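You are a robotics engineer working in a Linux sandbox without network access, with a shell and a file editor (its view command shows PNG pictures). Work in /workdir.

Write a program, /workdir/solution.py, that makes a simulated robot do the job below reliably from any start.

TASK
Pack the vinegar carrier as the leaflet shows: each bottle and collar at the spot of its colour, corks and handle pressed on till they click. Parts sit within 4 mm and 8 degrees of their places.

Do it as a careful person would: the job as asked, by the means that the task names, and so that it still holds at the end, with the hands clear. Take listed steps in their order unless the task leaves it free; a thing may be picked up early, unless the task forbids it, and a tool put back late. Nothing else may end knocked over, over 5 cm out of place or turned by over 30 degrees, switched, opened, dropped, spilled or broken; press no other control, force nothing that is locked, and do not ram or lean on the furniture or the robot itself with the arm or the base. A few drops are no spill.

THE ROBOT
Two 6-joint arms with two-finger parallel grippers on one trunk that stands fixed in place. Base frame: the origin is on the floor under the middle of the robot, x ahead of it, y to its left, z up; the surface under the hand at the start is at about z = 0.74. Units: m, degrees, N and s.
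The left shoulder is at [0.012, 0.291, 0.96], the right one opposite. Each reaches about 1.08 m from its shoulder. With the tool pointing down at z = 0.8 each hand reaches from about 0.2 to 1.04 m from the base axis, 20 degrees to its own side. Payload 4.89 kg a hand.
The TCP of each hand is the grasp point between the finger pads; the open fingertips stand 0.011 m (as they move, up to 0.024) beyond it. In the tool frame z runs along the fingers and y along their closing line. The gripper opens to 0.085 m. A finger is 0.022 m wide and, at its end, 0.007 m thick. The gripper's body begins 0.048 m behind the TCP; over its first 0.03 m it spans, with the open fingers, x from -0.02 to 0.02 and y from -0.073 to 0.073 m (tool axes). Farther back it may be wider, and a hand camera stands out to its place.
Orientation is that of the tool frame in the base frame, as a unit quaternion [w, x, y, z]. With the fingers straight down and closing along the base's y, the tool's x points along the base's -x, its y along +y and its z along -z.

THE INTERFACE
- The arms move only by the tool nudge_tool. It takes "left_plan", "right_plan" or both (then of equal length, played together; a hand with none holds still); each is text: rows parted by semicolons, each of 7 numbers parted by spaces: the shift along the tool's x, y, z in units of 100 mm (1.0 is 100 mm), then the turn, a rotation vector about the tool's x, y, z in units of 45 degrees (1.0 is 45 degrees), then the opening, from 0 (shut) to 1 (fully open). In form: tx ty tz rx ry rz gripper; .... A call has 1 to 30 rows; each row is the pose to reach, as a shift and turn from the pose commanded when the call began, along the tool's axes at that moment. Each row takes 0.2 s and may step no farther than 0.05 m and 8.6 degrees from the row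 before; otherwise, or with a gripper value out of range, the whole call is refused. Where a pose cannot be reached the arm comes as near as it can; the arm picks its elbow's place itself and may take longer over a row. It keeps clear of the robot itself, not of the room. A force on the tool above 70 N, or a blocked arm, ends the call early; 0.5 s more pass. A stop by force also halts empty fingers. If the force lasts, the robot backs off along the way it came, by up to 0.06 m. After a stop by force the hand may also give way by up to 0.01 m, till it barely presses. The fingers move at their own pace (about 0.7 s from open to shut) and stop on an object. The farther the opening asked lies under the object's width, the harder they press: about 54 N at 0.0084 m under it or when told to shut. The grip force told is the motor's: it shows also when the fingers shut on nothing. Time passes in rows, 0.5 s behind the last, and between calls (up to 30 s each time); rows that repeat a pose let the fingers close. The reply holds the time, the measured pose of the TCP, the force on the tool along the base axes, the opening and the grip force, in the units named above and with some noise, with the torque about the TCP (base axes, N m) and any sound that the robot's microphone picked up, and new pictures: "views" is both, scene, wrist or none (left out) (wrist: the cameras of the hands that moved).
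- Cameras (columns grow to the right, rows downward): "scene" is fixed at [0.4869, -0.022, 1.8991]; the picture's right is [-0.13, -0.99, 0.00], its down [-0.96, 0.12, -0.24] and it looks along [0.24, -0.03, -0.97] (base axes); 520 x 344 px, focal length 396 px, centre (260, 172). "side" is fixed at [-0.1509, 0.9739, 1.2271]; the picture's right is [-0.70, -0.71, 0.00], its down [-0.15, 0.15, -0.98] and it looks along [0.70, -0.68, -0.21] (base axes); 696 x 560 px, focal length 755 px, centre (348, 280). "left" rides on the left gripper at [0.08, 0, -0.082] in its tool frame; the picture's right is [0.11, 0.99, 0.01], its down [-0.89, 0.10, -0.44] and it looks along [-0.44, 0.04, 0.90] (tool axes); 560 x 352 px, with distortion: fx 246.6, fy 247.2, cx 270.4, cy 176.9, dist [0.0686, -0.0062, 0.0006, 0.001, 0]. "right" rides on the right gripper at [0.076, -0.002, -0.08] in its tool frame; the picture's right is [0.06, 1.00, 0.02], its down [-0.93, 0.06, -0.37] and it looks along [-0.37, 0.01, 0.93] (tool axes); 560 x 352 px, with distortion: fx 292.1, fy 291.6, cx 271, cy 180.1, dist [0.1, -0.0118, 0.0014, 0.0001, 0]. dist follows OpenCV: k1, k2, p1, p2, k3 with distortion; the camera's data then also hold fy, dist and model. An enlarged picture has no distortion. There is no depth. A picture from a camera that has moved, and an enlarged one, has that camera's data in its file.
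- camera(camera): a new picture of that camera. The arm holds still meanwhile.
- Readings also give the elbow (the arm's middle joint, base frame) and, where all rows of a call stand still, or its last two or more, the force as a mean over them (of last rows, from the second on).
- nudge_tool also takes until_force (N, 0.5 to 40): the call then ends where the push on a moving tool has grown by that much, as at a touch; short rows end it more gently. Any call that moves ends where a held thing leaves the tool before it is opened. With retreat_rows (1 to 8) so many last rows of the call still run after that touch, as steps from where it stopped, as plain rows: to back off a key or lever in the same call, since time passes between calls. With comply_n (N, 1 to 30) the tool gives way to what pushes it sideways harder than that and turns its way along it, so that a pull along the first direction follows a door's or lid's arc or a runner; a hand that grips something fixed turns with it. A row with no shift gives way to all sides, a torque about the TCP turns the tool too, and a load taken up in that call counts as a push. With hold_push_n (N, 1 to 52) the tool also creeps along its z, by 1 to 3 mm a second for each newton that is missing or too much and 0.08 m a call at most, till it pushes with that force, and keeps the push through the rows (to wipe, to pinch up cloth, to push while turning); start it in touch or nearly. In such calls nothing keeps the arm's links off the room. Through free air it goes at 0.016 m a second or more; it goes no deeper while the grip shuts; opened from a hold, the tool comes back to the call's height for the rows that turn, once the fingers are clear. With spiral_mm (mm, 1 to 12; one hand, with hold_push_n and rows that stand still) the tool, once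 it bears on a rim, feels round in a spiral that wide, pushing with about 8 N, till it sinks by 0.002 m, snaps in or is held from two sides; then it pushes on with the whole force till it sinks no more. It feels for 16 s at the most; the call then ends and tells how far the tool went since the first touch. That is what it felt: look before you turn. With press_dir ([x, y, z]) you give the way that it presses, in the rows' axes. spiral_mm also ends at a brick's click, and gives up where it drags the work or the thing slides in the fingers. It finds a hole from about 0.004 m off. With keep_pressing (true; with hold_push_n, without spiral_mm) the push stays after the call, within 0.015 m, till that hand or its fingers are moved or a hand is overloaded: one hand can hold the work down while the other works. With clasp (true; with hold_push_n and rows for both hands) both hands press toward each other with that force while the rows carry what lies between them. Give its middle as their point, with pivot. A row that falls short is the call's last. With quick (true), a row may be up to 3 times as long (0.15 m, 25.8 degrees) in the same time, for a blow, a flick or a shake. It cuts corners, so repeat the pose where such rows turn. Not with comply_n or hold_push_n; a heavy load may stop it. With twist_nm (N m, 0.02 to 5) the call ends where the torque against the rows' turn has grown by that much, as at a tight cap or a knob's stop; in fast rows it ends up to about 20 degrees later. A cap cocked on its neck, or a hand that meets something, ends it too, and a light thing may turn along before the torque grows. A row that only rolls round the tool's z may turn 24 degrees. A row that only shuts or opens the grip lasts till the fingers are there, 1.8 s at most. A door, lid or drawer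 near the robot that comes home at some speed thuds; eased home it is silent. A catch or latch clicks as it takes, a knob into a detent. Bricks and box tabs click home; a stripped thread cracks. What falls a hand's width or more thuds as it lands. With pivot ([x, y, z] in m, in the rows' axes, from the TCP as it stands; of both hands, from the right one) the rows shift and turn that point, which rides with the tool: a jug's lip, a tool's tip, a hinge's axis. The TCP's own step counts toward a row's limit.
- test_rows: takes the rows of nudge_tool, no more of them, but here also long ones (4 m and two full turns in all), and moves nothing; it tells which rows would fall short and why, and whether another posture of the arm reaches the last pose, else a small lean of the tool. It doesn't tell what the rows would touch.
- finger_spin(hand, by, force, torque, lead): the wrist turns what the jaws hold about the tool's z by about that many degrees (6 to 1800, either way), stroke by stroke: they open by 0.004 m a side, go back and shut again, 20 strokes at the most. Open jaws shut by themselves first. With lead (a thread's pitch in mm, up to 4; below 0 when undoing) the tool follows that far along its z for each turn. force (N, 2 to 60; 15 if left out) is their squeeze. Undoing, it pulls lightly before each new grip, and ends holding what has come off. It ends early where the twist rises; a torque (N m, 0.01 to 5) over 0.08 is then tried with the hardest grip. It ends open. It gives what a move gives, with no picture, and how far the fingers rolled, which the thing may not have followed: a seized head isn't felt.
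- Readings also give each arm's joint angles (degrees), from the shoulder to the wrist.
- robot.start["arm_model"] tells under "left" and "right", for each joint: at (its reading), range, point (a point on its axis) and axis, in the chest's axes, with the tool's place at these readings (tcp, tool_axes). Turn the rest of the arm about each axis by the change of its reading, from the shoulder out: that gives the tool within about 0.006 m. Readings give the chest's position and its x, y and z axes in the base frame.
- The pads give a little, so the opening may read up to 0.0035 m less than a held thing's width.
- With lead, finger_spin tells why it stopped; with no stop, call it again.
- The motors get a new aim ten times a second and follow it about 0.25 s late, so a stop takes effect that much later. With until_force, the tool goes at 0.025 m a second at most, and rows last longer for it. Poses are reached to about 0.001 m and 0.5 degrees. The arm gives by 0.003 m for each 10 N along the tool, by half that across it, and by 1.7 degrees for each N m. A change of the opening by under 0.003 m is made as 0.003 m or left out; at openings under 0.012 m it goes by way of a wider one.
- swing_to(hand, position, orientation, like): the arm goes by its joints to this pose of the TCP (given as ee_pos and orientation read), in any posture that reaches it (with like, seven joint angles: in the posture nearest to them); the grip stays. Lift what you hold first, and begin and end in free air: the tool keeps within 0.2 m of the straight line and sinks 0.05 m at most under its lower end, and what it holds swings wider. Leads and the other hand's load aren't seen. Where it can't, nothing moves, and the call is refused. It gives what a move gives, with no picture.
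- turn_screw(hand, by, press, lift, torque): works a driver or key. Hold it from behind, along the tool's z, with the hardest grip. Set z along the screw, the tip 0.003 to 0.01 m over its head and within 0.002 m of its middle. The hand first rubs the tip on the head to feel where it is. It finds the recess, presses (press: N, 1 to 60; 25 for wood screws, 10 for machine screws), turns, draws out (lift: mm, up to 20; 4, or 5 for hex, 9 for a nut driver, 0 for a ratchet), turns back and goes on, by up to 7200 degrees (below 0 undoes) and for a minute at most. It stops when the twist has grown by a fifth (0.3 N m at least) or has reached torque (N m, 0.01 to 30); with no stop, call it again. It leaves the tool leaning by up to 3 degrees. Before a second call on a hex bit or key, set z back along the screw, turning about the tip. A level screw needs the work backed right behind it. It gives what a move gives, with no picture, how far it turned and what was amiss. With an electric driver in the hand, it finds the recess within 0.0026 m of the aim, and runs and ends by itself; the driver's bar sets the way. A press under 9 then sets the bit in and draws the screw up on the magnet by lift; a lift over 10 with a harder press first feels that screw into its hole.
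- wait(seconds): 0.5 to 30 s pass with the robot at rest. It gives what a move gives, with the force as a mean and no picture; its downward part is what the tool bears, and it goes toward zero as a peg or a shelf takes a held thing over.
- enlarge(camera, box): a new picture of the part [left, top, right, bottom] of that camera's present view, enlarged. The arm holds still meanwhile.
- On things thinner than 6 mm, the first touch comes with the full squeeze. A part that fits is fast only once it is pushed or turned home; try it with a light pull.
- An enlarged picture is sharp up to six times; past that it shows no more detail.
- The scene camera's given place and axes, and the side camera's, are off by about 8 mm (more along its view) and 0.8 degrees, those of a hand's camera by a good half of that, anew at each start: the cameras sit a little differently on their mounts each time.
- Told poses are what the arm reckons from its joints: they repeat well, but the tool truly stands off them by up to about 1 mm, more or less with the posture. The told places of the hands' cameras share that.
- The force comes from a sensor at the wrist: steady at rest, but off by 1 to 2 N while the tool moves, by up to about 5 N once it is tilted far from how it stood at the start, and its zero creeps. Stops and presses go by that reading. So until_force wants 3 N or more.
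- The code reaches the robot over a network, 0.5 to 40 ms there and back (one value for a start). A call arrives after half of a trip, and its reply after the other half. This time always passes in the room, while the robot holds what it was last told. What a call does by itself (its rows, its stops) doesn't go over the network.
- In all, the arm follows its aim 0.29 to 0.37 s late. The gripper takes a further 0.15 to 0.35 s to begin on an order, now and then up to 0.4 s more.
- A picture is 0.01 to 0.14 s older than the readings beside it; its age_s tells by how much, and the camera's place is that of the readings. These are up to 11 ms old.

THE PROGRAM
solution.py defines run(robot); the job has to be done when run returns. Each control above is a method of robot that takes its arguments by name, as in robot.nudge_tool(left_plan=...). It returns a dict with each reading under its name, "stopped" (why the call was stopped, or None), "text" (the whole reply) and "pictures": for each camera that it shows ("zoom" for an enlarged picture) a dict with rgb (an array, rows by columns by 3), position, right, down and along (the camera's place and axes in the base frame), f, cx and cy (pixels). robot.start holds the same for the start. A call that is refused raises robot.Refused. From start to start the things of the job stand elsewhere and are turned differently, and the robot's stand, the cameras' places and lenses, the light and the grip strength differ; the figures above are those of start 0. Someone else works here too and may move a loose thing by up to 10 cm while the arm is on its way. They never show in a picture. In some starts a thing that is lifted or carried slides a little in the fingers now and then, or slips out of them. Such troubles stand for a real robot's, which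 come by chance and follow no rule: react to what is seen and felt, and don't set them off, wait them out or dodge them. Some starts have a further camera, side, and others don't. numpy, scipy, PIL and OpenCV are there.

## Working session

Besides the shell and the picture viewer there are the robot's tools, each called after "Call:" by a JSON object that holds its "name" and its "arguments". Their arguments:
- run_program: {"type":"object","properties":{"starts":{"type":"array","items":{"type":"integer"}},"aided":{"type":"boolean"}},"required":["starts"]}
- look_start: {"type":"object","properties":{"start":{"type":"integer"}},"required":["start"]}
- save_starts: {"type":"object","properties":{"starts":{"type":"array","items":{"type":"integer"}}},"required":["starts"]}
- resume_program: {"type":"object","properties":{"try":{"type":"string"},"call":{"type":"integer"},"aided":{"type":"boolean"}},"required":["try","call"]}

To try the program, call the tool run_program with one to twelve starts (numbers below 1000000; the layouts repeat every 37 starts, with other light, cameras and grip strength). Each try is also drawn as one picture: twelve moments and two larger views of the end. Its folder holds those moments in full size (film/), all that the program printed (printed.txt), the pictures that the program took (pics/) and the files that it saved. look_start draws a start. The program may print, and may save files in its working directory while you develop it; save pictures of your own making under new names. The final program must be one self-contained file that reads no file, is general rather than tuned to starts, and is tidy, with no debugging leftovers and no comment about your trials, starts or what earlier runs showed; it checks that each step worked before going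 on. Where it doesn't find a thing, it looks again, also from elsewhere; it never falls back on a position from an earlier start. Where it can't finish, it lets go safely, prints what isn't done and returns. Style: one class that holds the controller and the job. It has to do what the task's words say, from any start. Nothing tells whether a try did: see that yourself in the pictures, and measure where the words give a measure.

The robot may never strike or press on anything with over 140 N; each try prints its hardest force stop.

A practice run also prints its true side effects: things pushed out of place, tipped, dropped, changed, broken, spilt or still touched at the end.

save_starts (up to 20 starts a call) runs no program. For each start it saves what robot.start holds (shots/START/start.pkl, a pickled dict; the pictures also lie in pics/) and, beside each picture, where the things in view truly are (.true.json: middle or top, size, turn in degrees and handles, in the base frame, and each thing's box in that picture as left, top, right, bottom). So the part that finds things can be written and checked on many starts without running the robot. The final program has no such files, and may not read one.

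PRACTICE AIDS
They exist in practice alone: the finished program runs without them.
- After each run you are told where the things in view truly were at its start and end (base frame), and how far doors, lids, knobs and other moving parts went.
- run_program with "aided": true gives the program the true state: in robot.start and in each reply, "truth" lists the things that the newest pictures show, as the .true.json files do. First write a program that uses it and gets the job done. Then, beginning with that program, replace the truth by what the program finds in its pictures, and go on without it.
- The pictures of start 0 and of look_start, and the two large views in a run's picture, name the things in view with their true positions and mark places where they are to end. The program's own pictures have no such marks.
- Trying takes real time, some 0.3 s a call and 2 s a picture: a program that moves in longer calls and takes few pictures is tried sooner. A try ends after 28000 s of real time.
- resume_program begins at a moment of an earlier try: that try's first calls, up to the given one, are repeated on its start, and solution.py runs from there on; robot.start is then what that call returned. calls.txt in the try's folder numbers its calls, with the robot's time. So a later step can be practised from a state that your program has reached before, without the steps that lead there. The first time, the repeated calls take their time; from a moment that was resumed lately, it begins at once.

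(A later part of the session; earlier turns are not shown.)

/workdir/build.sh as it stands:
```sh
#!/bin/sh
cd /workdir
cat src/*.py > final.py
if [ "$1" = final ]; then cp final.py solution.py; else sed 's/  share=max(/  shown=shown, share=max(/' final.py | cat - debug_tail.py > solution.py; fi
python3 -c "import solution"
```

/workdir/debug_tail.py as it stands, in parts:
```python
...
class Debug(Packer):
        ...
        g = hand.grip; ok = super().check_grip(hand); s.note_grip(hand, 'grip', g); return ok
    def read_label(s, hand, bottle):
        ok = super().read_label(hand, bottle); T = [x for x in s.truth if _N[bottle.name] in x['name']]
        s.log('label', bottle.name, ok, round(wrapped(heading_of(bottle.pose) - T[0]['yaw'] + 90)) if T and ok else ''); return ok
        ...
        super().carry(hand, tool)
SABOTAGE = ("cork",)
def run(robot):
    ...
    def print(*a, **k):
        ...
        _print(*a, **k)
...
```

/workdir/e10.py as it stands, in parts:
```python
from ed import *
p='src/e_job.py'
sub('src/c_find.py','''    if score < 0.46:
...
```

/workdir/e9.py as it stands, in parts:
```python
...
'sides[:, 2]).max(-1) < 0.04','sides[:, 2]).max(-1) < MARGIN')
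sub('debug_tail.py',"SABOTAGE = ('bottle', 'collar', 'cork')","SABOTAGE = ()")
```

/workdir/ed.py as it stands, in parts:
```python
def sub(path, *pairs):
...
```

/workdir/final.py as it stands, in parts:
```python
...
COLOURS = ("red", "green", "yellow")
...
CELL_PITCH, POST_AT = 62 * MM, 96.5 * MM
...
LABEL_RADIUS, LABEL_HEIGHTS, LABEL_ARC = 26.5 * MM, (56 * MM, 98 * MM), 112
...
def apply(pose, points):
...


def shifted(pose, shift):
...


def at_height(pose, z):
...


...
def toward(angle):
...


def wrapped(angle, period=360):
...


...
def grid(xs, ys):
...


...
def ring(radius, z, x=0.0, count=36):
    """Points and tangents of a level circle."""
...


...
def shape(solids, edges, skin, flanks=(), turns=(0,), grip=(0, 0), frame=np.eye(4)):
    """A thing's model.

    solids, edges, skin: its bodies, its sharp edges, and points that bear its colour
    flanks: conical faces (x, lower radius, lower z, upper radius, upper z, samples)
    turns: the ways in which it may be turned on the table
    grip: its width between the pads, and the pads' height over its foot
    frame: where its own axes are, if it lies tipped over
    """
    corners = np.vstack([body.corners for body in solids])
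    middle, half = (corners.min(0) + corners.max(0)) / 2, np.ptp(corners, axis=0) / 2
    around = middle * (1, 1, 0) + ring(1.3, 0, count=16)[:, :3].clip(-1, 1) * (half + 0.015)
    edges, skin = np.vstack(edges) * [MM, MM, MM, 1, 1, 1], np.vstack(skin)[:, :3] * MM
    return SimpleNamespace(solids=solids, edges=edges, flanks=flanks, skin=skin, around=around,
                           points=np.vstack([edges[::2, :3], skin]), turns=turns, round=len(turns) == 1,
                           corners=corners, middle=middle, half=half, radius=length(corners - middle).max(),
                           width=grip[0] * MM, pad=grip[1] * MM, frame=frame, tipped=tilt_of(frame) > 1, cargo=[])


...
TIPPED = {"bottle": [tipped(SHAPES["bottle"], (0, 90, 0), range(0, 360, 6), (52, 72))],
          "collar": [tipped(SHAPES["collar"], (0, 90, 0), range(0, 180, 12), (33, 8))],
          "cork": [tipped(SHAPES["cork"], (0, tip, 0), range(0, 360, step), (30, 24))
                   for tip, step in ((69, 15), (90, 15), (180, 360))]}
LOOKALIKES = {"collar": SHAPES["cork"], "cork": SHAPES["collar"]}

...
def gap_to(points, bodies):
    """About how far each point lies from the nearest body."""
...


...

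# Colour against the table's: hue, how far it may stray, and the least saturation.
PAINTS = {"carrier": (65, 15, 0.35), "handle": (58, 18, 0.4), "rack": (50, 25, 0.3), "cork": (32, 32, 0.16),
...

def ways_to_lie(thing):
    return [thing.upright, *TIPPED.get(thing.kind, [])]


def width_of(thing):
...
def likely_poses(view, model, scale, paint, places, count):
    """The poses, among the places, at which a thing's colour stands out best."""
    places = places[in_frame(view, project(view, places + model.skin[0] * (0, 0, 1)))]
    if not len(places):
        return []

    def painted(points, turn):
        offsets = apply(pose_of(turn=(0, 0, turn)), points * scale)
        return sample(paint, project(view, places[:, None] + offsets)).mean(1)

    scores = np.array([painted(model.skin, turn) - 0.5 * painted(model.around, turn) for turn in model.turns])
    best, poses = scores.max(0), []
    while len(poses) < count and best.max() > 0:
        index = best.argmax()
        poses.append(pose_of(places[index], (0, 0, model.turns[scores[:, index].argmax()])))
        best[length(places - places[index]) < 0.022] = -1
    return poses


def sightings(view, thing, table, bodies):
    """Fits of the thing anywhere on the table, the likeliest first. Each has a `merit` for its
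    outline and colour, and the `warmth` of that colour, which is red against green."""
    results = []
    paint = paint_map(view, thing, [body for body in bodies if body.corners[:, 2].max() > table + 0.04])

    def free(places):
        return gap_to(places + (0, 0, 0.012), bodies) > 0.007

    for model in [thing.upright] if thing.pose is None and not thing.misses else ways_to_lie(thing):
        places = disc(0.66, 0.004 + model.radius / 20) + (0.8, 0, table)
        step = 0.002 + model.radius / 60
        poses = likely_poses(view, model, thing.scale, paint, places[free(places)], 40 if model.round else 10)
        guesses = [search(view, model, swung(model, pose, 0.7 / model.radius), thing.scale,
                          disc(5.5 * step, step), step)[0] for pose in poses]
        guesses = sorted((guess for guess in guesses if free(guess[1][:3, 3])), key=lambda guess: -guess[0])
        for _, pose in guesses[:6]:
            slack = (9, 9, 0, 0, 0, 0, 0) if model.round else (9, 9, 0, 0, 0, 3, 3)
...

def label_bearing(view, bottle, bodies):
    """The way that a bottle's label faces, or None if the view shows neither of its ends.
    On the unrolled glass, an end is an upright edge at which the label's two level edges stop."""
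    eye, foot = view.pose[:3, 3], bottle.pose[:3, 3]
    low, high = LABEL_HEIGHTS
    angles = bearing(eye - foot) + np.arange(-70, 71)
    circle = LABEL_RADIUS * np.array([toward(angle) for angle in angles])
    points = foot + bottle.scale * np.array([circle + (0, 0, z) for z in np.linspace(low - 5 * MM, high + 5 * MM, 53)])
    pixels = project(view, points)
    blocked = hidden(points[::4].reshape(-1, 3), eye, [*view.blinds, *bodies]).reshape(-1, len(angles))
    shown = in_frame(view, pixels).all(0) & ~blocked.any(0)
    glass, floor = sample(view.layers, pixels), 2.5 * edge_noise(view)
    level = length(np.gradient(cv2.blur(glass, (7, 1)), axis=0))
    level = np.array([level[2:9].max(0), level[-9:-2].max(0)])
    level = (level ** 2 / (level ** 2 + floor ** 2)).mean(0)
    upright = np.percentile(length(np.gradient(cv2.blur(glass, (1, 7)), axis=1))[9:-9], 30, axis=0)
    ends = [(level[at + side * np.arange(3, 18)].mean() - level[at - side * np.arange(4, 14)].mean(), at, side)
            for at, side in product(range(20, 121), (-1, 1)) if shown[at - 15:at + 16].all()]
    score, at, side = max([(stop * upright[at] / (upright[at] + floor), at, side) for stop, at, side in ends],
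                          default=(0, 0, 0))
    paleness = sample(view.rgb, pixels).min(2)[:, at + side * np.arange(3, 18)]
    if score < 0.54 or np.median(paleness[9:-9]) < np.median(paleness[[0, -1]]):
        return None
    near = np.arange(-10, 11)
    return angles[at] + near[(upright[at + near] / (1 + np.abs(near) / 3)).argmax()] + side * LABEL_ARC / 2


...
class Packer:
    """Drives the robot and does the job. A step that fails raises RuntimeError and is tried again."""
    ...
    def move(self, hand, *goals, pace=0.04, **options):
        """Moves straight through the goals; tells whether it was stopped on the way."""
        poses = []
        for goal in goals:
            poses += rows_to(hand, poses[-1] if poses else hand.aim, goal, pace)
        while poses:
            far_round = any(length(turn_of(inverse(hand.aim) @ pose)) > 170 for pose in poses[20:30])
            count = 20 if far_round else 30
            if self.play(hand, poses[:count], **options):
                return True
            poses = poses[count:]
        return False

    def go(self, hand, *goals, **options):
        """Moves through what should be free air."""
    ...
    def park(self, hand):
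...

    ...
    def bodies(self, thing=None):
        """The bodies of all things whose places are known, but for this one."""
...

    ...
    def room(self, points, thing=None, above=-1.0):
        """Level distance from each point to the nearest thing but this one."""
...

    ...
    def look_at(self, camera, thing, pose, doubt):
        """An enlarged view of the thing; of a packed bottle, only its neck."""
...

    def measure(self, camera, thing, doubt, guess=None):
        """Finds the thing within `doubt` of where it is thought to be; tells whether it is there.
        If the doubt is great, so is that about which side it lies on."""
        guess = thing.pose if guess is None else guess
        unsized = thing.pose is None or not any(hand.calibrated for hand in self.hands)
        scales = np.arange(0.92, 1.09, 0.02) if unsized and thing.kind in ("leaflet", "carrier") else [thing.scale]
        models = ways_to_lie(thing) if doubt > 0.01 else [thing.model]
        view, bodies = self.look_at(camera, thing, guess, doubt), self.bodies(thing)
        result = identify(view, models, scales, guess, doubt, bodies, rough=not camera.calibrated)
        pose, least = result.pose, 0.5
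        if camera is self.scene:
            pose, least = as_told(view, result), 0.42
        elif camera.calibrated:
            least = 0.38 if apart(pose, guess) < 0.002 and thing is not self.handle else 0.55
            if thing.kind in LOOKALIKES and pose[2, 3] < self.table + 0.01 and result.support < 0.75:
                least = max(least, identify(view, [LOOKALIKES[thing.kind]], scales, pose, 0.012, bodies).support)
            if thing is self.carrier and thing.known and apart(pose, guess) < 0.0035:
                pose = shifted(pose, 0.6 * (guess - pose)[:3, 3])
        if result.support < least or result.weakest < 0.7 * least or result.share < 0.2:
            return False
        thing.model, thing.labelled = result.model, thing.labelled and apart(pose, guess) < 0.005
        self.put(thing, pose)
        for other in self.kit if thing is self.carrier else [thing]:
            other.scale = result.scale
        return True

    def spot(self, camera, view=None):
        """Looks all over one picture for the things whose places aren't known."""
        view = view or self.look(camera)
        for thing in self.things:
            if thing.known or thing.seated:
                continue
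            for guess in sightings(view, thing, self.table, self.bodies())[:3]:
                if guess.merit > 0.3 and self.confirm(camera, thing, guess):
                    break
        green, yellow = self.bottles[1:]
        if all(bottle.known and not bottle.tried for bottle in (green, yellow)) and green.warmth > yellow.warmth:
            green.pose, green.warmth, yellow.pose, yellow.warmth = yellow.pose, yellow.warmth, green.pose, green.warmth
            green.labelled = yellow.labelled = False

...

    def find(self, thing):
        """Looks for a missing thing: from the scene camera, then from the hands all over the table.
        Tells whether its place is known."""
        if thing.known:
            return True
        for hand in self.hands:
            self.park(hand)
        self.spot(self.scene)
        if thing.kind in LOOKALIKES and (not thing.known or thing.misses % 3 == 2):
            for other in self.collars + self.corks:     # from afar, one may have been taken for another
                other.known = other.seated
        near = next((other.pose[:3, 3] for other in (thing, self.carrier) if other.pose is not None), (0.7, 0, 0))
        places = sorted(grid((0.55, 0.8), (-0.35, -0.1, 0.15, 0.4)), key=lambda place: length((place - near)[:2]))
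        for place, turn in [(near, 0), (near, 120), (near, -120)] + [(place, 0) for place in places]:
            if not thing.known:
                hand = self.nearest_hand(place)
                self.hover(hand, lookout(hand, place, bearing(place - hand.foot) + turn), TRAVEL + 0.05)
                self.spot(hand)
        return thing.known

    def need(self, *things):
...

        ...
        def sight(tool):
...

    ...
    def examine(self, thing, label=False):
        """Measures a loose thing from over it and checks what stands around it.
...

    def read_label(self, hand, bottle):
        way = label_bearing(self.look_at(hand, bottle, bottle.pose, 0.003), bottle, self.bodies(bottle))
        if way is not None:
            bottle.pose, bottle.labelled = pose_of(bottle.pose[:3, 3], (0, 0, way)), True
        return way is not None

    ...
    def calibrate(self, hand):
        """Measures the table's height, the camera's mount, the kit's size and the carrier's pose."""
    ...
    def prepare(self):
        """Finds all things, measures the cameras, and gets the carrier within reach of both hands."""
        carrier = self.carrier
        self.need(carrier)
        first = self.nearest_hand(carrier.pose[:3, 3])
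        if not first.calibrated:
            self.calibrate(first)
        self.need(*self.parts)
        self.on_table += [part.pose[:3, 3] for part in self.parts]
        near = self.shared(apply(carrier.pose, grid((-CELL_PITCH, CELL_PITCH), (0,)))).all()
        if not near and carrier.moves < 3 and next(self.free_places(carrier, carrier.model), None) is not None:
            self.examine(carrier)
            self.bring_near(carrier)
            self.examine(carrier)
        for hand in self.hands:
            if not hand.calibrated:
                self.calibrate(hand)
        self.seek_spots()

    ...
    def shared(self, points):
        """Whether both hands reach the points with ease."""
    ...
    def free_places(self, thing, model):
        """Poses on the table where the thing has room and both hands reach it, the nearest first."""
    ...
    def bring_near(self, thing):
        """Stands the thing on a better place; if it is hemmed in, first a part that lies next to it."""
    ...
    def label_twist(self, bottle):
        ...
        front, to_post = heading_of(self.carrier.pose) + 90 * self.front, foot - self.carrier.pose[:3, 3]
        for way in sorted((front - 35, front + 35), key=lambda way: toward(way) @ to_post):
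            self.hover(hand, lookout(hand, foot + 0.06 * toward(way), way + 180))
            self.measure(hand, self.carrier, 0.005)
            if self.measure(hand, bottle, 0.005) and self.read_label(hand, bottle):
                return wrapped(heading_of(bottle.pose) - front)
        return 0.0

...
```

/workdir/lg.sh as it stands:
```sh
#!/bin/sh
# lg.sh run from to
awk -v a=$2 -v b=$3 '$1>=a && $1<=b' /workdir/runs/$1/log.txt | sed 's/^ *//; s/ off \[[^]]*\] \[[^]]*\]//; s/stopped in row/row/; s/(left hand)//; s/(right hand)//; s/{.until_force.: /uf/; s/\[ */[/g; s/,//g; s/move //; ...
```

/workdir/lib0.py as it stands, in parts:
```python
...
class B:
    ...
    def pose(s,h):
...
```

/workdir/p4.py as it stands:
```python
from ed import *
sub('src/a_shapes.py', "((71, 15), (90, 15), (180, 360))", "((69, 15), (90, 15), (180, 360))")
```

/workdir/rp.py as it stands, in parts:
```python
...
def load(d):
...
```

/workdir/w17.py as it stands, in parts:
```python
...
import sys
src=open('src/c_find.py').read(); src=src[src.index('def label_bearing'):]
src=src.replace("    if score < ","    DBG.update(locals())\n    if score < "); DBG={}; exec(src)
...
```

View /workdir/v/s6.png

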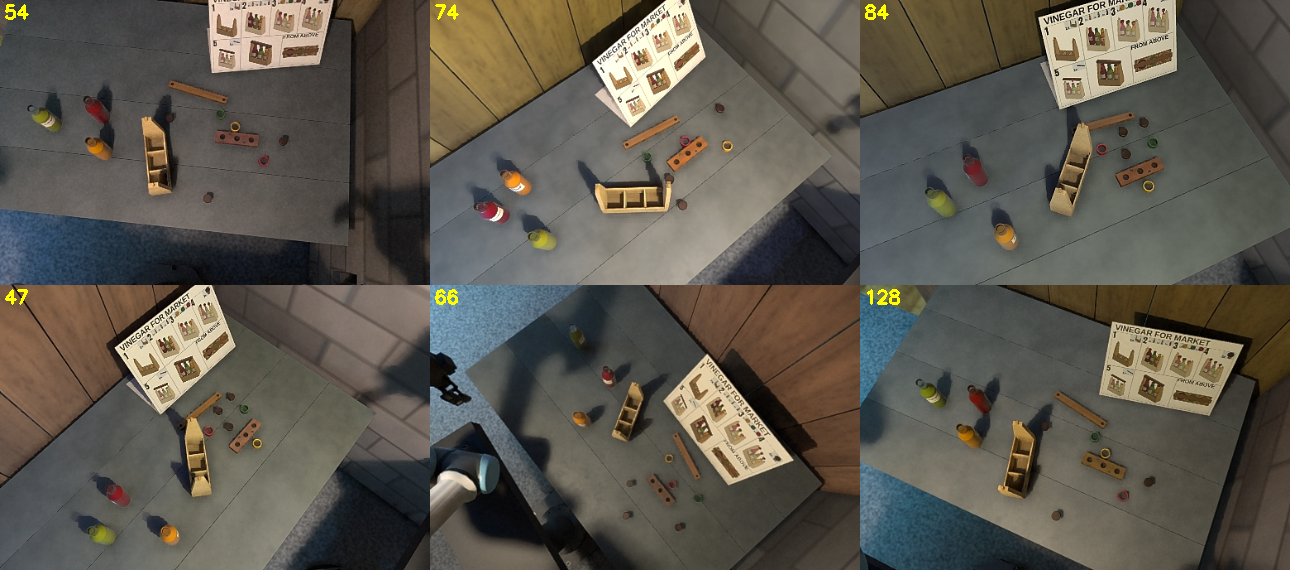

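```bash
cd /workdir && python3 - <<'E'
from ed import sub
sub('src/a_shapes.py','''    around = middle * (1, 1, 0) + ring(1.3, 0, count=16)[:, :3].clip(-1, 1) * (half + 0.015)
''','''    around = np.vstack([middle * (1, 1, 0) + ring(1.3, 0, count=16)[:, :3].clip(-1, 1) * (half + gap)
                        for gap in (0.015, 0.07)])
''')
p='src/c_find.py'
sub(p,'- 0.5 * painted(model.around, turn)','- painted(model.around, turn)','best.max() > 0:','best.max() > 0.45:')
sub(p,'''        return gap_to(places + (0, 0, 0.012), bodies) > 0.007
''','''        near = (places[..., 0] < FAR_LIMIT) | (thing.kind == "leaflet")
        return near & (gap_to(places + (0, 0, 0.012), bodies) > 0.007)
''')
sub(p,'''# Colour against the table's''','''FAR_LIMIT = 1.16    # no hand reaches farther ahead
# Colour against the table's''')
sub(p,'''def ways_to_lie(thing):
    return [thing.upright, *TIPPED.get(thing.kind, [])]
''','''def ways_to_lie(thing):
    """A thing that hasn't been seen yet is first looked for upright."""
    return [thing.upright, *(TIPPED.get(thing.kind, []) if thing.pose is not None or thing.misses else [])]
''','[thing.upright] if thing.pose is None and not thing.misses else ways_to_lie(thing):','ways_to_lie(thing):')
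sub(p,'''def label_bearing(view, bottle, bodies):
    """The way that a bottle's label faces, or None if the view shows neither of its ends.
    On the unrolled glass, an end is an upright edge at which the label's two level edges stop."""
''','''def label_bearing(view, bottle, bodies, expected=None):
    """The way that a bottle's label faces, or None if the view shows neither of its ends.
    On the unrolled glass, an end is an upright edge at which the label's two level edges stop.
    A fainter one will do if it agrees with the expected way."""
''','''    ends = [(level[at + side * np.arange(3, 18)].mean() - level[at - side * np.arange(4, 14)].mean(), at, side)
            for at, side in product(range(20, 121), (-1, 1)) if shown[at - 15:at + 16].all()]
    score, at, side = max([(stop * upright[at] / (upright[at] + floor), at, side) for stop, at, side in ends],
                          default=(0, 0, 0))
''','''    ends = [(0, 0, 0)]
    for at, side in product(range(20, 121), (-1, 1)):
        if shown[at - 15:at + 16].all():
            stop = level[at + side * np.arange(3, 18)].mean() - level[at - side * np.arange(4, 14)].mean()
            agrees = expected is not None and abs(wrapped(angles[at] + side * LABEL_ARC / 2 - expected)) < 15
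            ends.append((stop * upright[at] / (upright[at] + floor) + 0.24 * agrees, at, side))
    score, at, side = max(ends)
''')
p='src/e_job.py'
sub(p,'''    def read_label(self, hand, bottle):
        way = label_bearing(self.look_at(hand, bottle, bottle.pose, 0.003), bottle, self.bodies(bottle))
''','''    def read_label(self, hand, bottle, expected=None):
        way = label_bearing(self.look_at(hand, bottle, bottle.pose, 0.003), bottle, self.bodies(bottle), expected)
''','''        for way in sorted((front - 35, front + 35), key=lambda way: toward(way) @ to_post):
''','''        for way in sorted(front + np.array([-45, -25, 25, 45]), key=lambda way: toward(way) @ to_post):
''','''0.005) and self.read_label(hand, bottle):''','''0.005) and self.read_label(hand, bottle, front):''')
sub(p,'''        """Looks all over one picture for the things whose places aren't known."""
''','''        """Looks all over one picture for the things whose places aren't known.
        The carrier has to be found first, or pieces of it would pass for parts."""
''','''            if thing.known or thing.seated:
                continue
            for guess''','''            if thing.known or thing.seated or (self.carrier.pose is None and thing.kind not in LANDMARKS):
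                continue
            for guess''','''unsized and thing.kind in ("leaflet", "carrier") else''','''unsized and thing.kind in LANDMARKS else''')
sub(p,'''    def find(self, thing):
''','''    def survey(self):
        """Looks for the missing things from the scene camera, with the hands out of its sight."""
        for hand in self.hands:
            self.park(hand)
        self.spot(self.scene)

    def find(self, thing):
''','''            return True
        for hand in self.hands:
            self.park(hand)
        self.spot(self.scene)
''','''            return True
        self.survey()
''')
sub('src/a_shapes.py','LOOKALIKES = {','LANDMARKS = ("leaflet", "carrier")      # large enough to have their sizes measured\nLOOKALIKES = {')
E
cat src/*.py > final.py; OMP_NUM_THREADS=1 timeout 560 python3 w18.py
```

```text
[] 29 268s 13:cork! 17:green collar! 17:yellow collar! 29:yellow bottle- 37:red collar- 37:green collar- 47:red bottle? 47:green bottle? 54:carrier! 54:red bottle! 54:green bottle? 54:yellow bottle! 54:handle! 54:red collar! 54:green collar! 54:yellow collar! 54:cork! 54:cork! 54:cork! 65:yellow bottle- 66:yellow bottle- 66:cork? 77:green bottle? 77:yellow bottle! 79:yellow bottle! 111:green collar- 119:red bottle! 127:yellow bottle! 129:cork-
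```

```bash
cd /workdir && grep -h "measure scene carrier" runs/02*_start54/log.txt | cut -c1-150; cat > w19.py <<'E'
from rp import *
import os
S=pickle.load(open('/tmp/scenes.pkl','rb')); print([x['centre'] for x in S[54][1] if 'carrier' in x['name']],[x['centre'] for x in S[17][1] if 'carrier' in x['name']])
L={}
for d in sorted(glob.glob('/workdir/runs/0[123]*_start*')):
    if int(d.split('/')[-1][:3])<16 or not os.path.exists(d+'/log.pkl'): continue
    n=int(d.split('start')[1])%37
    D=load(d); c=[int(l.split()[0]) for l in D['L'] if '== ' in l]
    V=[v for v in D['views'] if c and v['call']<=c[0]]
    if V and 'things' in V[-1] and all(t[3] for t in V[-1]['things']) and n!=20: L[n]=(V[-1]['things'],V[-1]['table'])
pickle.dump(L,open('/tmp/layouts.pkl','wb')); print(len(L))
E
python3 w19.py; cat > w20.py <<'E'
from rp import *
L=pickle.load(open('/tmp/layouts.pkl','rb')); st=pickle.load(open('shots/0/start.pkl','rb')); rng=np.random.default_rng(0); K=sorted(L)
def make(a,b,sh):
    P=Packer(SimpleNamespace(start=st,Refused=KeyError)); A,B=L[a][0],L[b][0]; d=(A[1][1]-B[1][1])[:3,3]
    for t,x,y in zip(P.things,A,B):
        p=x[1] if t.kind in('carrier','bottle') else shifted(y[1],d); t.pose,t.scale,t.known=at_height(shifted(p,sh),.74),x[2],True
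    P.on_table+=[np.array([.53,y,.74]) for y in(-.1,.1)]; P.order=COLOURS; P.front=1
    for h in P.hands: h.calibrated=True
    return P
def count(P):
    c=P.carrier
    return -1 if P.shared(apply(c.pose,grid((-CELL_PITCH,CELL_PITCH),(0,)))).all() else len(list(islice(P.free_places(c,c.model),60)))
if __name__=='__main__':
    print({k:count(make(k,k,(0,0,0))) for k in K}); out=[]; bad=[]
    while len(out)<250:
        a,b=rng.choice(K,2); sh=np.array([rng.uniform(.62,.88),rng.uniform(-.03,.24),0])-L[a][0][1][1][:3,3]*(1,1,0); P=make(a,b,sh)
        if min(P.room(apply(t.pose,t.model.points*t.scale),t).min() for t in P.things[1:5])<.015: continue
        out.append(count(P))
        if out[-1]==0: bad.append((a,b,sh))
    out=np.array(out); print('near',(out<0).sum(),'none',(out==0).sum(),'few',((out>0)&(out<10)).sum()); pickle.dump(bad,open('/tmp/bad.pkl','wb'))
E
timeout 450 python3 w20.py
```

```text
  5   5.0 measure scene carrier True sup 0.88/0.83 sh 1.00 [622.2  56.1 740. ] d [-12.4 -22.3] err [ 2.2 14.1 -2. ] tilt 0 yaw 1.3
  5   5.0 measure scene carrier True sup 0.88/0.83 sh 1.00 [622.2  57.7 740. ] d [-12.4 -20.7] err [ 2.2 15.7 -0.4] tilt 0 yaw 1.3
[[0.62, 0.042, 0.851]] [[0.62, 0.042, 0.851]]
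26
{0: 60, 1: 60, 2: 60, 3: -1, 4: -1, 5: 60, 6: -1, 7: 60, 8: 60, 9: 60, 10: 60, 11: 60, 12: -1, 13: -1, 14: 60, 15: 60, 16: -1, 17: -1, 18: 60, 19: 28, 21: 60, 22: 60, 23: 60, 28: 54, 29: 60, 30: -1}
near 41 none 1 few 6
```

```bash
cd /workdir && python3 - <<'E'
from ed import sub
p='src/e_job.py'
sub(p,'''        if not first.calibrated:
            self.calibrate(first)
        self.need(*self.parts)
        self.on_table += [part.pose[:3, 3] for part in self.parts]
        near = self.shared(apply(carrier.pose, grid((-CELL_PITCH, CELL_PITCH), (0,)))).all()
        if not near and carrier.moves < 3 and next(self.free_places(carrier, carrier.model), None) is not None:
            self.examine(carrier)
            self.bring_near(carrier)
''','''        if not first.calibrated:
            self.survey()
            self.calibrate(first)
        self.examine(carrier)
        self.need(*self.parts)
        self.on_table += [part.pose[:3, 3] for part in self.parts]
        near = self.shared(apply(carrier.pose, grid((-CELL_PITCH, CELL_PITCH), (0,)))).all()
        if not near and carrier.moves < 3 and next(self.free_places(carrier, carrier.model), None) is not None:
            self.bring_near(carrier)
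''')
sub('debug_tail.py','SABOTAGE = ("cork",)','SABOTAGE = ()','def read_label(s, hand, bottle):\n        ok = super().read_label(hand, bottle);','def read_label(s, hand, bottle, *a):\n        ok = super().read_label(hand, bottle, *a);')
E
./build.sh; awk 'length>120' final.py; for s in 59 65 66; do n=$(grep -E '!!.*has moved' runs/031_start$s/log.txt | head -1 | awk '{print $1}'); ./lg.sh 031_start$s $((n-6)) $((n+4)) | grep -E "M |!!|\*\*" ; done
```

```text
260 M right green collar True sup 1.00/1.00 sh 0.73 [656.1 134. 896.2] d [-0.5 0.2] err [-0.9 -0. 0.8] tilt 1
262 M right yellow collar True sup 0.99/0.98 sh 1.00 [839.9 -10.6 743.5] d [-0. -0.3] err [-1.1 -0.6 0.1] tilt 0
266 ** moved yellow neck collar [841. -55. 752.] by 45 tilt 0
266 M right yellow collar False sup 0.21/0.10 sh 1.00 [845.3 -18. 743.5] d [5.3 -7.3] err [4.3 37. 0.1] tilt 0
266 !! Setback: the yellow collar has moved
269 ** moved yellow neck collar [842. -78. 752.] by 23 tilt 0
269 M right yellow collar False sup 0.12/0.08 sh 1.00 [863.3 -10.3 743.5] d [23.4 0.4] err [21.3 67.7 0.1] tilt 0
340 M left cork True sup 0.90/0.84 sh 1.00 [808.8 125.7 739.8] d [-0.2 -1. ] err [0.8 -0.3 -0.2] tilt 0
342 M left rack True sup 0.94/0.92 sh 0.98 [633.3 -54.4 739.8] d [3.1 2. ] 
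345 ** moved cork stopper [756. 109. 753.] by 55 tilt 1
345 M left cork False sup 0.20/0.11 sh 1.00 [809.1 130.4 739.8] d [0.3 4.7] err [53.1 21.4 -0.2] tilt 1
345 !! Setback: the cork has moved
348 ** moved cork stopper [730. 100. 753.] by 28 tilt 0
348 M left cork False sup 0.13/0.11 sh 1.00 [813.4 141.5 739.8] d [4.6 15.9] err [83.4 41.5 -0.2] tilt 0
425 M right cork True sup 0.97/0.94 sh 1.00 [503.4 -83.3 730.7] d [1.4 1.6] err [1.4 0.7 0.7] tilt 0
429 ** moved cork stopper [454. -54. 748.] by 29 tilt 96
429 M right cork False sup 0.28/0.23 sh 1.00 [508.9 -88.8 730.7] d [5.6 -5.6] err [54.9 -34.8 -4.3] tilt 96
429 !! Setback: the cork has moved
432 ** moved cork stopper [434. -42. 742.] by 24 tilt 67
432 M right cork False sup 0.47/0.08 sh 1.00 TIP 69 [493.6 -87.8 730.7] d [-9.8 -4.5] err [59.6 -45.8 1.7] tilt 67
```

Call:
{"name": "run_program", "arguments": {"starts": [57,61,62,63,64,67,68,94], "aided": true}}

```text
start 57: the program ran to its end; ended at 551 s after 410 calls; force stops 0; side effects: none; picture: runs/032_start57/film.png
truly, at the start (base frame, m): bottle carrier middle [0.867, -0.016, 0.857], turned -173.0 degrees; raspberry vinegar bottle middle [0.77, 0.167, 0.832], turned 162.0 degrees; red neck collar middle [0.758, -0.324, 0.753], turned 172.0 degrees; tarragon vinegar bottle middle [1.008, 0.029, 0.832], turned -99.0 degrees; green neck collar middle [0.796, -0.454, 0.753], turned -128.0 degrees; honey vinegar bottle middle [0.869, 0.239, 0.832], turned -129.0 degrees; yellow neck collar middle [0.726, -0.175, 0.753], turned 141.0 degrees; cork stopper middle [0.922, -0.383, 0.759], turned 35.0 degrees; cork stopper middle [0.681, -0.422, 0.759], turned -70.0 degrees; cork stopper middle [0.919, -0.196, 0.759], turned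 -66.0 degrees; oak handle middle [0.848, -0.253, 0.753], turned -108.0 degrees
truly, at the end (base frame, m): bottle carrier middle [0.718, -0.016, 0.857], turned -174.0 degrees; raspberry vinegar bottle middle [0.78, -0.009, 0.84], turned -173.0 degrees; red neck collar middle [0.78, -0.009, 0.897], turned -177.0 degrees; tarragon vinegar bottle middle [0.719, -0.016, 0.84], turned -170.0 degrees; green neck collar middle [0.719, -0.016, 0.897], turned -106.0 degrees; honey vinegar bottle middle [0.655, -0.023, 0.84], turned -174.0 degrees; yellow neck collar middle [0.655, -0.023, 0.897], turned 63.0 degrees; cork stopper middle [0.655, -0.023, 0.926], turned 47.0 degrees; cork stopper middle [0.719, -0.016, 0.926], turned -48.0 degrees; cork stopper middle [0.78, -0.009, 0.926], turned -44.0 degrees; oak handle middle [0.718, -0.016, 0.961], turned -174.0 degrees
The carrier is packed.
off 0.6/1 1.0/4 0.5/0 0.6 1.0 0.4 0.7 1.1 0.6 0.4
calls 410 clock 551.2 cpu 28 carrier bottle

start 61: the program ran to its end; ended at 538 s after 415 calls; force stops 0; side effects: none; picture: runs/032_start61/film.png
truly, at the start (base frame, m): bottle carrier middle [0.654, 0.113, 0.86], turned 3.0 degrees; raspberry vinegar bottle middle [0.641, 0.206, 0.834], turned -84.0 degrees; red neck collar middle [0.483, -0.263, 0.753], turned -44.0 degrees; tarragon vinegar bottle middle [0.577, 0.393, 0.834], turned 81.0 degrees; green neck collar middle [0.662, -0.045, 0.753], turned -9.0 degrees; honey vinegar bottle middle [0.87, 0.276, 0.834], turned -45.0 degrees; yellow neck collar middle [0.541, -0.061, 0.753], turned -12.0 degrees; cork stopper middle [0.816, 0.029, 0.76], turned -30.0 degrees; cork stopper middle [0.535, 0.175, 0.76], turned -84.0 degrees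; cork stopper middle [0.54, -0.013, 0.76], turned 111.0 degrees; oak handle middle [0.787, -0.127, 0.753], turned -90.0 degrees; leaflet middle [0.962, -0.251, 0.886], turned -88.0 degrees
truly, at the end (base frame, m): bottle carrier middle [0.655, 0.113, 0.86], turned 3.0 degrees; raspberry vinegar bottle middle [0.591, 0.11, 0.843], turned 3.0 degrees; red neck collar middle [0.591, 0.11, 0.9], turned -46.0 degrees; tarragon vinegar bottle middle [0.656, 0.114, 0.843], turned 2.0 degrees; green neck collar middle [0.656, 0.114, 0.9], turned -2.0 degrees; honey vinegar bottle middle [0.72, 0.116, 0.843], turned 3.0 degrees; yellow neck collar middle [0.72, 0.116, 0.9], turned -98.0 degrees; cork stopper middle [0.656, 0.114, 0.93], turned -42.0 degrees; cork stopper middle [0.72, 0.116, 0.93], turned -155.0 degrees; cork stopper middle [0.591, 0.11, 0.93], turned 83.0 degrees; oak handle middle [0.655, 0.113, 0.966], turned -177.0 degrees
Setback: the green collar has moved
The carrier is packed.
off 0.4/0 1.4/-1 0.8/0 1.0 1.7 1.3 0.3 1.4 0.8 0.1
calls 415 clock 538.2 cpu 30

start 62: the program ran to its end; ended at 575 s after 412 calls; force stops 0; side effects: none; picture: runs/032_start62/film.png
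truly, at the start (base frame, m): bottle carrier middle [0.781, 0.121, 0.852], turned -177.0 degrees; raspberry vinegar bottle middle [0.802, 0.261, 0.825], turned -166.0 degrees; red neck collar middle [0.783, -0.224, 0.741], turned -22.0 degrees; tarragon vinegar bottle middle [0.728, 0.419, 0.825], turned 38.0 degrees; green neck collar middle [0.751, -0.307, 0.741], turned -115.0 degrees; honey vinegar bottle middle [0.564, 0.356, 0.825], turned -154.0 degrees; yellow neck collar middle [0.794, -0.059, 0.741], turned 131.0 degrees; cork stopper middle [1.015, 0.148, 0.748], turned 40.0 degrees; cork stopper middle [0.567, 0.119, 0.748], turned 111.0 degrees; cork stopper middle [0.646, 0.019, 0.748], turned -171.0 degrees; oak handle middle [0.871, -0.078, 0.741], turned 105.0 degrees
truly, at the end (base frame, m): bottle carrier middle [0.69, 0.121, 0.852], turned 133.0 degrees; raspberry vinegar bottle middle [0.735, 0.072, 0.834], turned 133.0 degrees; red neck collar middle [0.735, 0.072, 0.894], turned -73.0 degrees; tarragon vinegar bottle middle [0.691, 0.121, 0.834], turned 132.0 degrees; green neck collar middle [0.691, 0.121, 0.894], turned -162.0 degrees; honey vinegar bottle middle [0.645, 0.171, 0.834], turned 133.0 degrees; yellow neck collar middle [0.644, 0.171, 0.894], turned 70.0 degrees; cork stopper middle [0.735, 0.072, 0.925], turned 2.0 degrees; cork stopper middle [0.645, 0.171, 0.925], turned 59.0 degrees; cork stopper middle [0.691, 0.121, 0.925], turned 112.0 degrees; oak handle middle [0.69, 0.121, 0.963], turned -48.0 degrees
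The carrier is packed.
off 0.5/0 1.0/-1 0.6/0 0.7 1.2 1.2 0.5 1.0 0.6 1.0
calls 412 clock 575.1 cpu 42 carrier

start 63: the program ran to its end; ended at 585 s after 428 calls; force stops 0; side effects: none; picture: runs/032_start63/film.png
truly, at the start (base frame, m): bottle carrier middle [0.779, 0.166, 0.852], turned 169.0 degrees; raspberry vinegar bottle middle [0.742, 0.479, 0.826], turned 61.0 degrees; red neck collar middle [0.806, -0.189, 0.746], turned -94.0 degrees; tarragon vinegar bottle middle [0.638, 0.279, 0.826], turned -105.0 degrees; green neck collar middle [0.699, 0.061, 0.746], turned 166.0 degrees; honey vinegar bottle middle [0.788, 0.308, 0.826], turned -166.0 degrees; yellow neck collar middle [0.756, -0.208, 0.746], turned 157.0 degrees; cork stopper middle [0.468, -0.136, 0.752], turned 83.0 degrees; cork stopper middle [0.864, -0.214, 0.752], turned -91.0 degrees; cork stopper middle [0.573, 0.029, 0.752], turned 145.0 degrees; oak handle middle [0.842, -0.007, 0.746], turned -60.0 degrees
truly, at the end (base frame, m): bottle carrier middle [0.599, 0.151, 0.852], turned -179.0 degrees; raspberry vinegar bottle middle [0.662, 0.152, 0.835], turned -180.0 degrees; red neck collar middle [0.662, 0.152, 0.892], turned -103.0 degrees; tarragon vinegar bottle middle [0.598, 0.151, 0.835], turned -177.0 degrees; green neck collar middle [0.598, 0.152, 0.892], turned -70.0 degrees; honey vinegar bottle middle [0.535, 0.152, 0.835], turned -179.0 degrees; yellow neck collar middle [0.535, 0.152, 0.892], turned 154.0 degrees; cork stopper middle [0.598, 0.151, 0.921], turned 64.0 degrees; cork stopper middle [0.535, 0.152, 0.921], turned -95.0 degrees; cork stopper middle [0.662, 0.152, 0.921], turned 116.0 degrees; oak handle middle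 [0.599, 0.151, 0.958], turned 1.0 degrees
The carrier is packed.
off 1.0/-1 1.0/2 2.1/0 1.3 1.6 2.2 1.2 1.2 2.2 0.7
calls 428 clock 585.0 cpu 33 carrier bottle

start 64: the program ran to its end; ended at 564 s after 425 calls; force stops 0; side effects: none; picture: runs/032_start64/film.png
truly, at the start (base frame, m): bottle carrier middle [0.671, 0.125, 0.847], turned -149.0 degrees; raspberry vinegar bottle middle [0.886, 0.331, 0.824], turned 76.0 degrees; red neck collar middle [0.788, -0.281, 0.75], turned -108.0 degrees; tarragon vinegar bottle middle [0.842, 0.153, 0.824], turned -134.0 degrees; green neck collar middle [0.627, -0.04, 0.75], turned 19.0 degrees; honey vinegar bottle middle [0.525, 0.071, 0.824], turned -128.0 degrees; yellow neck collar middle [0.699, -0.271, 0.75], turned -83.0 degrees; cork stopper middle [0.527, -0.124, 0.755], turned 78.0 degrees; cork stopper middle [0.83, 0.073, 0.755], turned -108.0 degrees; cork stopper middle [0.541, -0.057, 0.755], turned -139.0 degrees; oak handle middle [0.771, -0.144, 0.75], turned -103.0 degrees
truly, at the end (base frame, m): bottle carrier middle [0.687, 0.055, 0.847], turned -172.0 degrees; raspberry vinegar bottle middle [0.746, 0.063, 0.832], turned -173.0 degrees; red neck collar middle [0.746, 0.063, 0.885], turned -85.0 degrees; tarragon vinegar bottle middle [0.688, 0.054, 0.832], turned -171.0 degrees; green neck collar middle [0.688, 0.054, 0.885], turned 66.0 degrees; honey vinegar bottle middle [0.628, 0.046, 0.832], turned -171.0 degrees; yellow neck collar middle [0.628, 0.046, 0.885], turned -73.0 degrees; cork stopper middle [0.688, 0.054, 0.912], turned 65.0 degrees; cork stopper middle [0.628, 0.046, 0.912], turned -150.0 degrees; cork stopper middle [0.746, 0.063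, 0.912], turned -157.0 degrees; oak handle middle [0.687, 0.055, 0.945], turned -172.0 degrees
Setback: stopped in row 5 (left hand): the held thing left the tool; the commanded pose is now the m
The carrier is packed.
off 0.9/-1 1.6/1 1.2/1 0.6 1.5 1.0 0.9 1.6 1.2 0.8
calls 425 clock 564.2 cpu 32 carrier

start 67: the program ran to its end; ended at 235 s after 135 calls; force stops 0; side effects: none; picture: runs/032_start67/film.png
truly, at the start (base frame, m): bottle carrier middle [0.647, 0.091, 0.844], turned 27.0 degrees; raspberry vinegar bottle middle [0.692, 0.436, 0.819], turned 160.0 degrees; red neck collar middle [0.856, -0.262, 0.739], turned 4.0 degrees; tarragon vinegar bottle middle [0.601, 0.241, 0.819], turned 100.0 degrees; green neck collar middle [0.628, -0.081, 0.739], turned 65.0 degrees; honey vinegar bottle middle [0.74, 0.28, 0.819], turned 21.0 degrees; yellow neck collar middle [0.782, -0.208, 0.739], turned -79.0 degrees; cork stopper middle [0.713, -0.072, 0.746], turned 19.0 degrees; cork stopper middle [0.71, -0.228, 0.746], turned 143.0 degrees; cork stopper middle [0.9, 0.072, 0.745], turned -174.0 degrees; oak handle middle [0.818, -0.034, 0.739], turned -80.0 degrees
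truly, at the end (base frame, m): bottle carrier middle [0.647, 0.091, 0.844], turned 27.0 degrees; raspberry vinegar bottle middle [0.692, 0.436, 0.819], turned 160.0 degrees; red neck collar middle [0.856, -0.262, 0.739], turned 4.0 degrees; tarragon vinegar bottle middle [0.601, 0.241, 0.819], turned 100.0 degrees; green neck collar middle [0.628, -0.081, 0.739], turned 65.0 degrees; honey vinegar bottle middle [0.74, 0.28, 0.819], turned 21.0 degrees; yellow neck collar middle [0.782, -0.208, 0.739], turned -79.0 degrees; cork stopper middle [0.713, -0.072, 0.746], turned 19.0 degrees; cork stopper middle [0.71, -0.228, 0.746], turned 143.0 degrees; cork stopper middle [0.9, 0.072, 0.745], turned -174.0 degrees; oak handle middle [0.818, -0.034, 0.739], turned -80.0 degrees
Setback: the views of the carrier do not agree
Setback: the carrier is not where it was seen
Setback: the carrier is not where it was seen
Setback: the carrier is not where it was seen
Setback: the carrier is not where it was seen
Setback: the carrier is not where it was seen
Not done: red bottle, green bottle, yellow bottle, red collar, green collar, yellow collar, cork, co
off 387.0/133 157.1/73 164.9/-6 443.9 226.0 366.6 352.3 242.4 T7 262.7 297.6
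calls 135 clock 235.3 cpu 24

start 68: the program ran to its end; ended at 714 s after 496 calls; force stops 0; side effects: none; picture: runs/032_start68/film.png
truly, at the start (base frame, m): bottle carrier middle [0.742, 0.208, 0.849], turned 107.0 degrees; raspberry vinegar bottle middle [0.584, 0.44, 0.824], turned 176.0 degrees; red neck collar middle [0.688, -0.038, 0.745], turned -80.0 degrees; tarragon vinegar bottle middle [0.532, 0.374, 0.824], turned -135.0 degrees; green neck collar middle [0.756, -0.068, 0.745], turned -130.0 degrees; honey vinegar bottle middle [0.81, 0.421, 0.824], turned -82.0 degrees; yellow neck collar middle [0.66, -0.212, 0.745], turned -170.0 degrees; cork stopper middle [0.903, 0.201, 0.751], turned -20.0 degrees; cork stopper middle [0.57, -0.133, 0.751], turned -98.0 degrees; cork stopper middle [0.532, 0.138, 0.751], turned 170.0 degrees; oak handle middle [0.876, 0.015, 0.745], turned -84.0 degrees
truly, at the end (base frame, m): bottle carrier middle [0.637, 0.162, 0.849], turned 119.0 degrees; raspberry vinegar bottle middle [0.668, 0.107, 0.833], turned 120.0 degrees; red neck collar middle [0.668, 0.107, 0.889], turned 41.0 degrees; tarragon vinegar bottle middle [0.637, 0.163, 0.833], turned 120.0 degrees; green neck collar middle [0.637, 0.163, 0.889], turned -26.0 degrees; honey vinegar bottle middle [0.607, 0.218, 0.833], turned 119.0 degrees; yellow neck collar middle [0.607, 0.217, 0.889], turned -56.0 degrees; cork stopper middle [0.607, 0.218, 0.918], turned -157.0 degrees; cork stopper middle [0.637, 0.163, 0.918], turned -2.0 degrees; cork stopper middle [0.668, 0.107, 0.918], turned 124.0 degrees; oak handle middle [0.637, 0.162, 0.953], turned -61.0 degrees
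Setback: stopped in row 5 (right hand): the held thing left the tool; the commanded pose is now the 
Setback: stopped in row 7 (left hand): the held thing left the tool; the commanded pose is now the m
The carrier is packed.
off 0.9/1 1.2/1 1.4/0 0.5 1.0 0.5 0.7 1.1 1.3 0.5
calls 496 clock 713.6 cpu 48 carrier cork cork cork cork

start 94: the program ran to its end; ended at 547 s after 419 calls; force stops 0; side effects: none; picture: runs/032_start94/film.png
truly, at the start (base frame, m): bottle carrier middle [0.867, -0.016, 0.857], turned -173.0 degrees; raspberry vinegar bottle middle [0.77, 0.167, 0.832], turned 162.0 degrees; red neck collar middle [0.758, -0.324, 0.753], turned 172.0 degrees; tarragon vinegar bottle middle [1.008, 0.029, 0.832], turned -99.0 degrees; green neck collar middle [0.796, -0.454, 0.753], turned -128.0 degrees; honey vinegar bottle middle [0.869, 0.239, 0.832], turned -129.0 degrees; yellow neck collar middle [0.726, -0.175, 0.753], turned 141.0 degrees; cork stopper middle [0.922, -0.383, 0.759], turned 35.0 degrees; cork stopper middle [0.681, -0.422, 0.759], turned -70.0 degrees; cork stopper middle [0.919, -0.196, 0.759], turned -66.0 degrees; oak handle middle [0.848, -0.253, 0.753], turned -108.0 degrees
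truly, at the end (base frame, m): bottle carrier middle [0.717, -0.016, 0.857], turned -173.0 degrees; raspberry vinegar bottle middle [0.779, -0.009, 0.84], turned -172.0 degrees; red neck collar middle [0.779, -0.009, 0.897], turned -176.0 degrees; tarragon vinegar bottle middle [0.718, -0.016, 0.84], turned -174.0 degrees; green neck collar middle [0.718, -0.016, 0.897], turned -103.0 degrees; honey vinegar bottle middle [0.655, -0.023, 0.84], turned -173.0 degrees; yellow neck collar middle [0.654, -0.023, 0.897], turned 67.0 degrees; cork stopper middle [0.655, -0.023, 0.926], turned 47.0 degrees; cork stopper middle [0.718, -0.016, 0.926], turned -76.0 degrees; cork stopper middle [0.779, -0.009, 0.926], turned -38.0 degrees; oak handle middle [0.717, -0.016, 0.961], turned -173.0 degrees
Setback: stopped in row 5 (left hand): the held thing left the tool; the commanded pose is now the m
Setback: the cork has moved
The carrier is packed.
off 0.6/1 1.0/-1 0.6/0 0.6 1.0 0.7 0.8 1.1 0.8 0.5
calls 419 clock 547.4 cpu 37 carrier bottle
```

```bash
cd /workdir && ./build.sh final; grep -E "carrier|calib|!!" runs/032_start67/log.txt | head -16 | tr -s ' ' | cut -c1-200; grep -h "== twist" runs/032_*/log.txt | awk '{printf "%s/%s ", $7,$9}'; R=runs/032_start67; python3 sheet.py v/s2.png 3 420 $(ls $R/m0[2-3]*_carrier.jpg | head -1) $(ls $R/m0*_calib*.jpg | head -4) $(ls $R/m0[4-9]*_carrier.jpg | head -1)
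```

```text
 6 6.7 measure scene carrier True sup 0.83/0.80 sh 1.00 [630. 84.8 740. ] d [8.4 5.2] err [-17. -6.2 6.9] tilt 0 yaw -0.4
 28 45.6 measure left carrier True sup 0.92/0.91 sh 0.95 [644.6 93. 731.4] d [25.6 13.9] err [-2.4 2. 0.5] tilt 0 yaw 0.0
 38 62.4 calib left sup 0.88 scale 1.0202 [-0.3 1.7 6.2] [-0.3 -0.3 0.3] table 0.7314 [0. 0. 0.] [28.1 11.3 -8.6] -1 ('red', 'green', 'yellow') err [ 0.1 -0.6 0.1] tilt 0 yaw -0.4
 40 67.5 measure left carrier True sup 0.92/0.91 sh 0.86 [647.3 90.3 731.4] d [ 0.2 -0.1] err [ 0.3 -0.7 0.1] tilt 0 yaw -0.4
 50 85.9 measure right carrier True sup 0.51/0.49 sh 0.89 [643.5 98.1 731.4] d [-3.6 7.7] err [-3.5 7.1 0.1] tilt 0 yaw -0.2
 60 100.9 calib right sup 0.49 scale 1.0201 [-4.4 -1.8 -1.5] [ 0. -0.5 -0.1] table 0.7314 [0. 0. 0.6] [28.1 11.3 -8.6] -1 ('red', 'green', 'yellow') err [-0.3 -0.8 0.1] tilt 0 yaw -0.4
 60 100.9 !! Setback: the views of the carrier do not agree
 64 110.5 measure left carrier True sup 0.90/0.88 sh 0.85 [647.5 89.5 731.4] d [ 3.9 -8.6] err [ 0.5 -1.5 0.1] tilt 0 yaw -0.5
 73 127.9 measure right carrier False sup 0.48/0.46 sh 0.89 [644. 98.2 731.4] d [-3.5 8.8] err [-3. 7.2 0.1] tilt 0 yaw -0.2
 73 127.9 calib right sup 0.48 scale 1.0202 [-0.1 -0.6 2.2] [-0.1 0. 0. ] table 0.7314 [0. 0. 0.8] [28.1 11.3 -8.6] -1 ('red', 'green', 'yellow') err [-3. 7.2 0.1] tilt 0 yaw -0.2
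 73 127.9 !! Setback: the carrier is not where it was seen
 76 132.2 measure scene carrier True sup 0.82/0.78 sh 1.00 [656.9 95.8 731.4] d [7.2 5. ] err [9.9 4.8 0.1] tilt 0 yaw -0.4
 78 136.4 measure left carrier True sup 0.92/0.90 sh 0.85 [647.5 89.8 731.4] d [ 0.4 -0.6] err [ 0.5 -1.2 0.1] tilt 0 yaw -0.3
 87 153.2 measure right carrier False sup 0.48/0.47 sh 0.89 [642.4 98.2 731.4] d [-4.9 8. ] err [-4.6 7.2 0.1] tilt 0 yaw -0.3
 87 153.2 calib right sup 0.48 scale 1.0202 [-0.2 0.2 0.7] [0.2 0.2 0.1] table 0.7314 [0. 0. 0.9] [28.1 11.3 -8.6] -1 ('red', 'green', 'yellow') err [-4.6 7.2 0.1] tilt 0 yaw -0.3
 87 153.2 !! Setback: the carrier is not where it was seen
-0.2/0.7 2.5/3.6 -3.8/-3.2 0.9/-0.1 -1.0/0.0 0.4/-0.1 0.0/-0.9 -0.4/0.1 0.0/0.2 -1.6/-0.7 2.9/2.1 1.5/0.2 -1.7/-0.6 1.4/1.4 0.7/1.4 -7.1/-6.6 -1.1/-0.5 1.7/1.0 0.6/0.8 1.6/-0.0 0.5/1.2 -2.0/-0.9 0.8/0.3 
```

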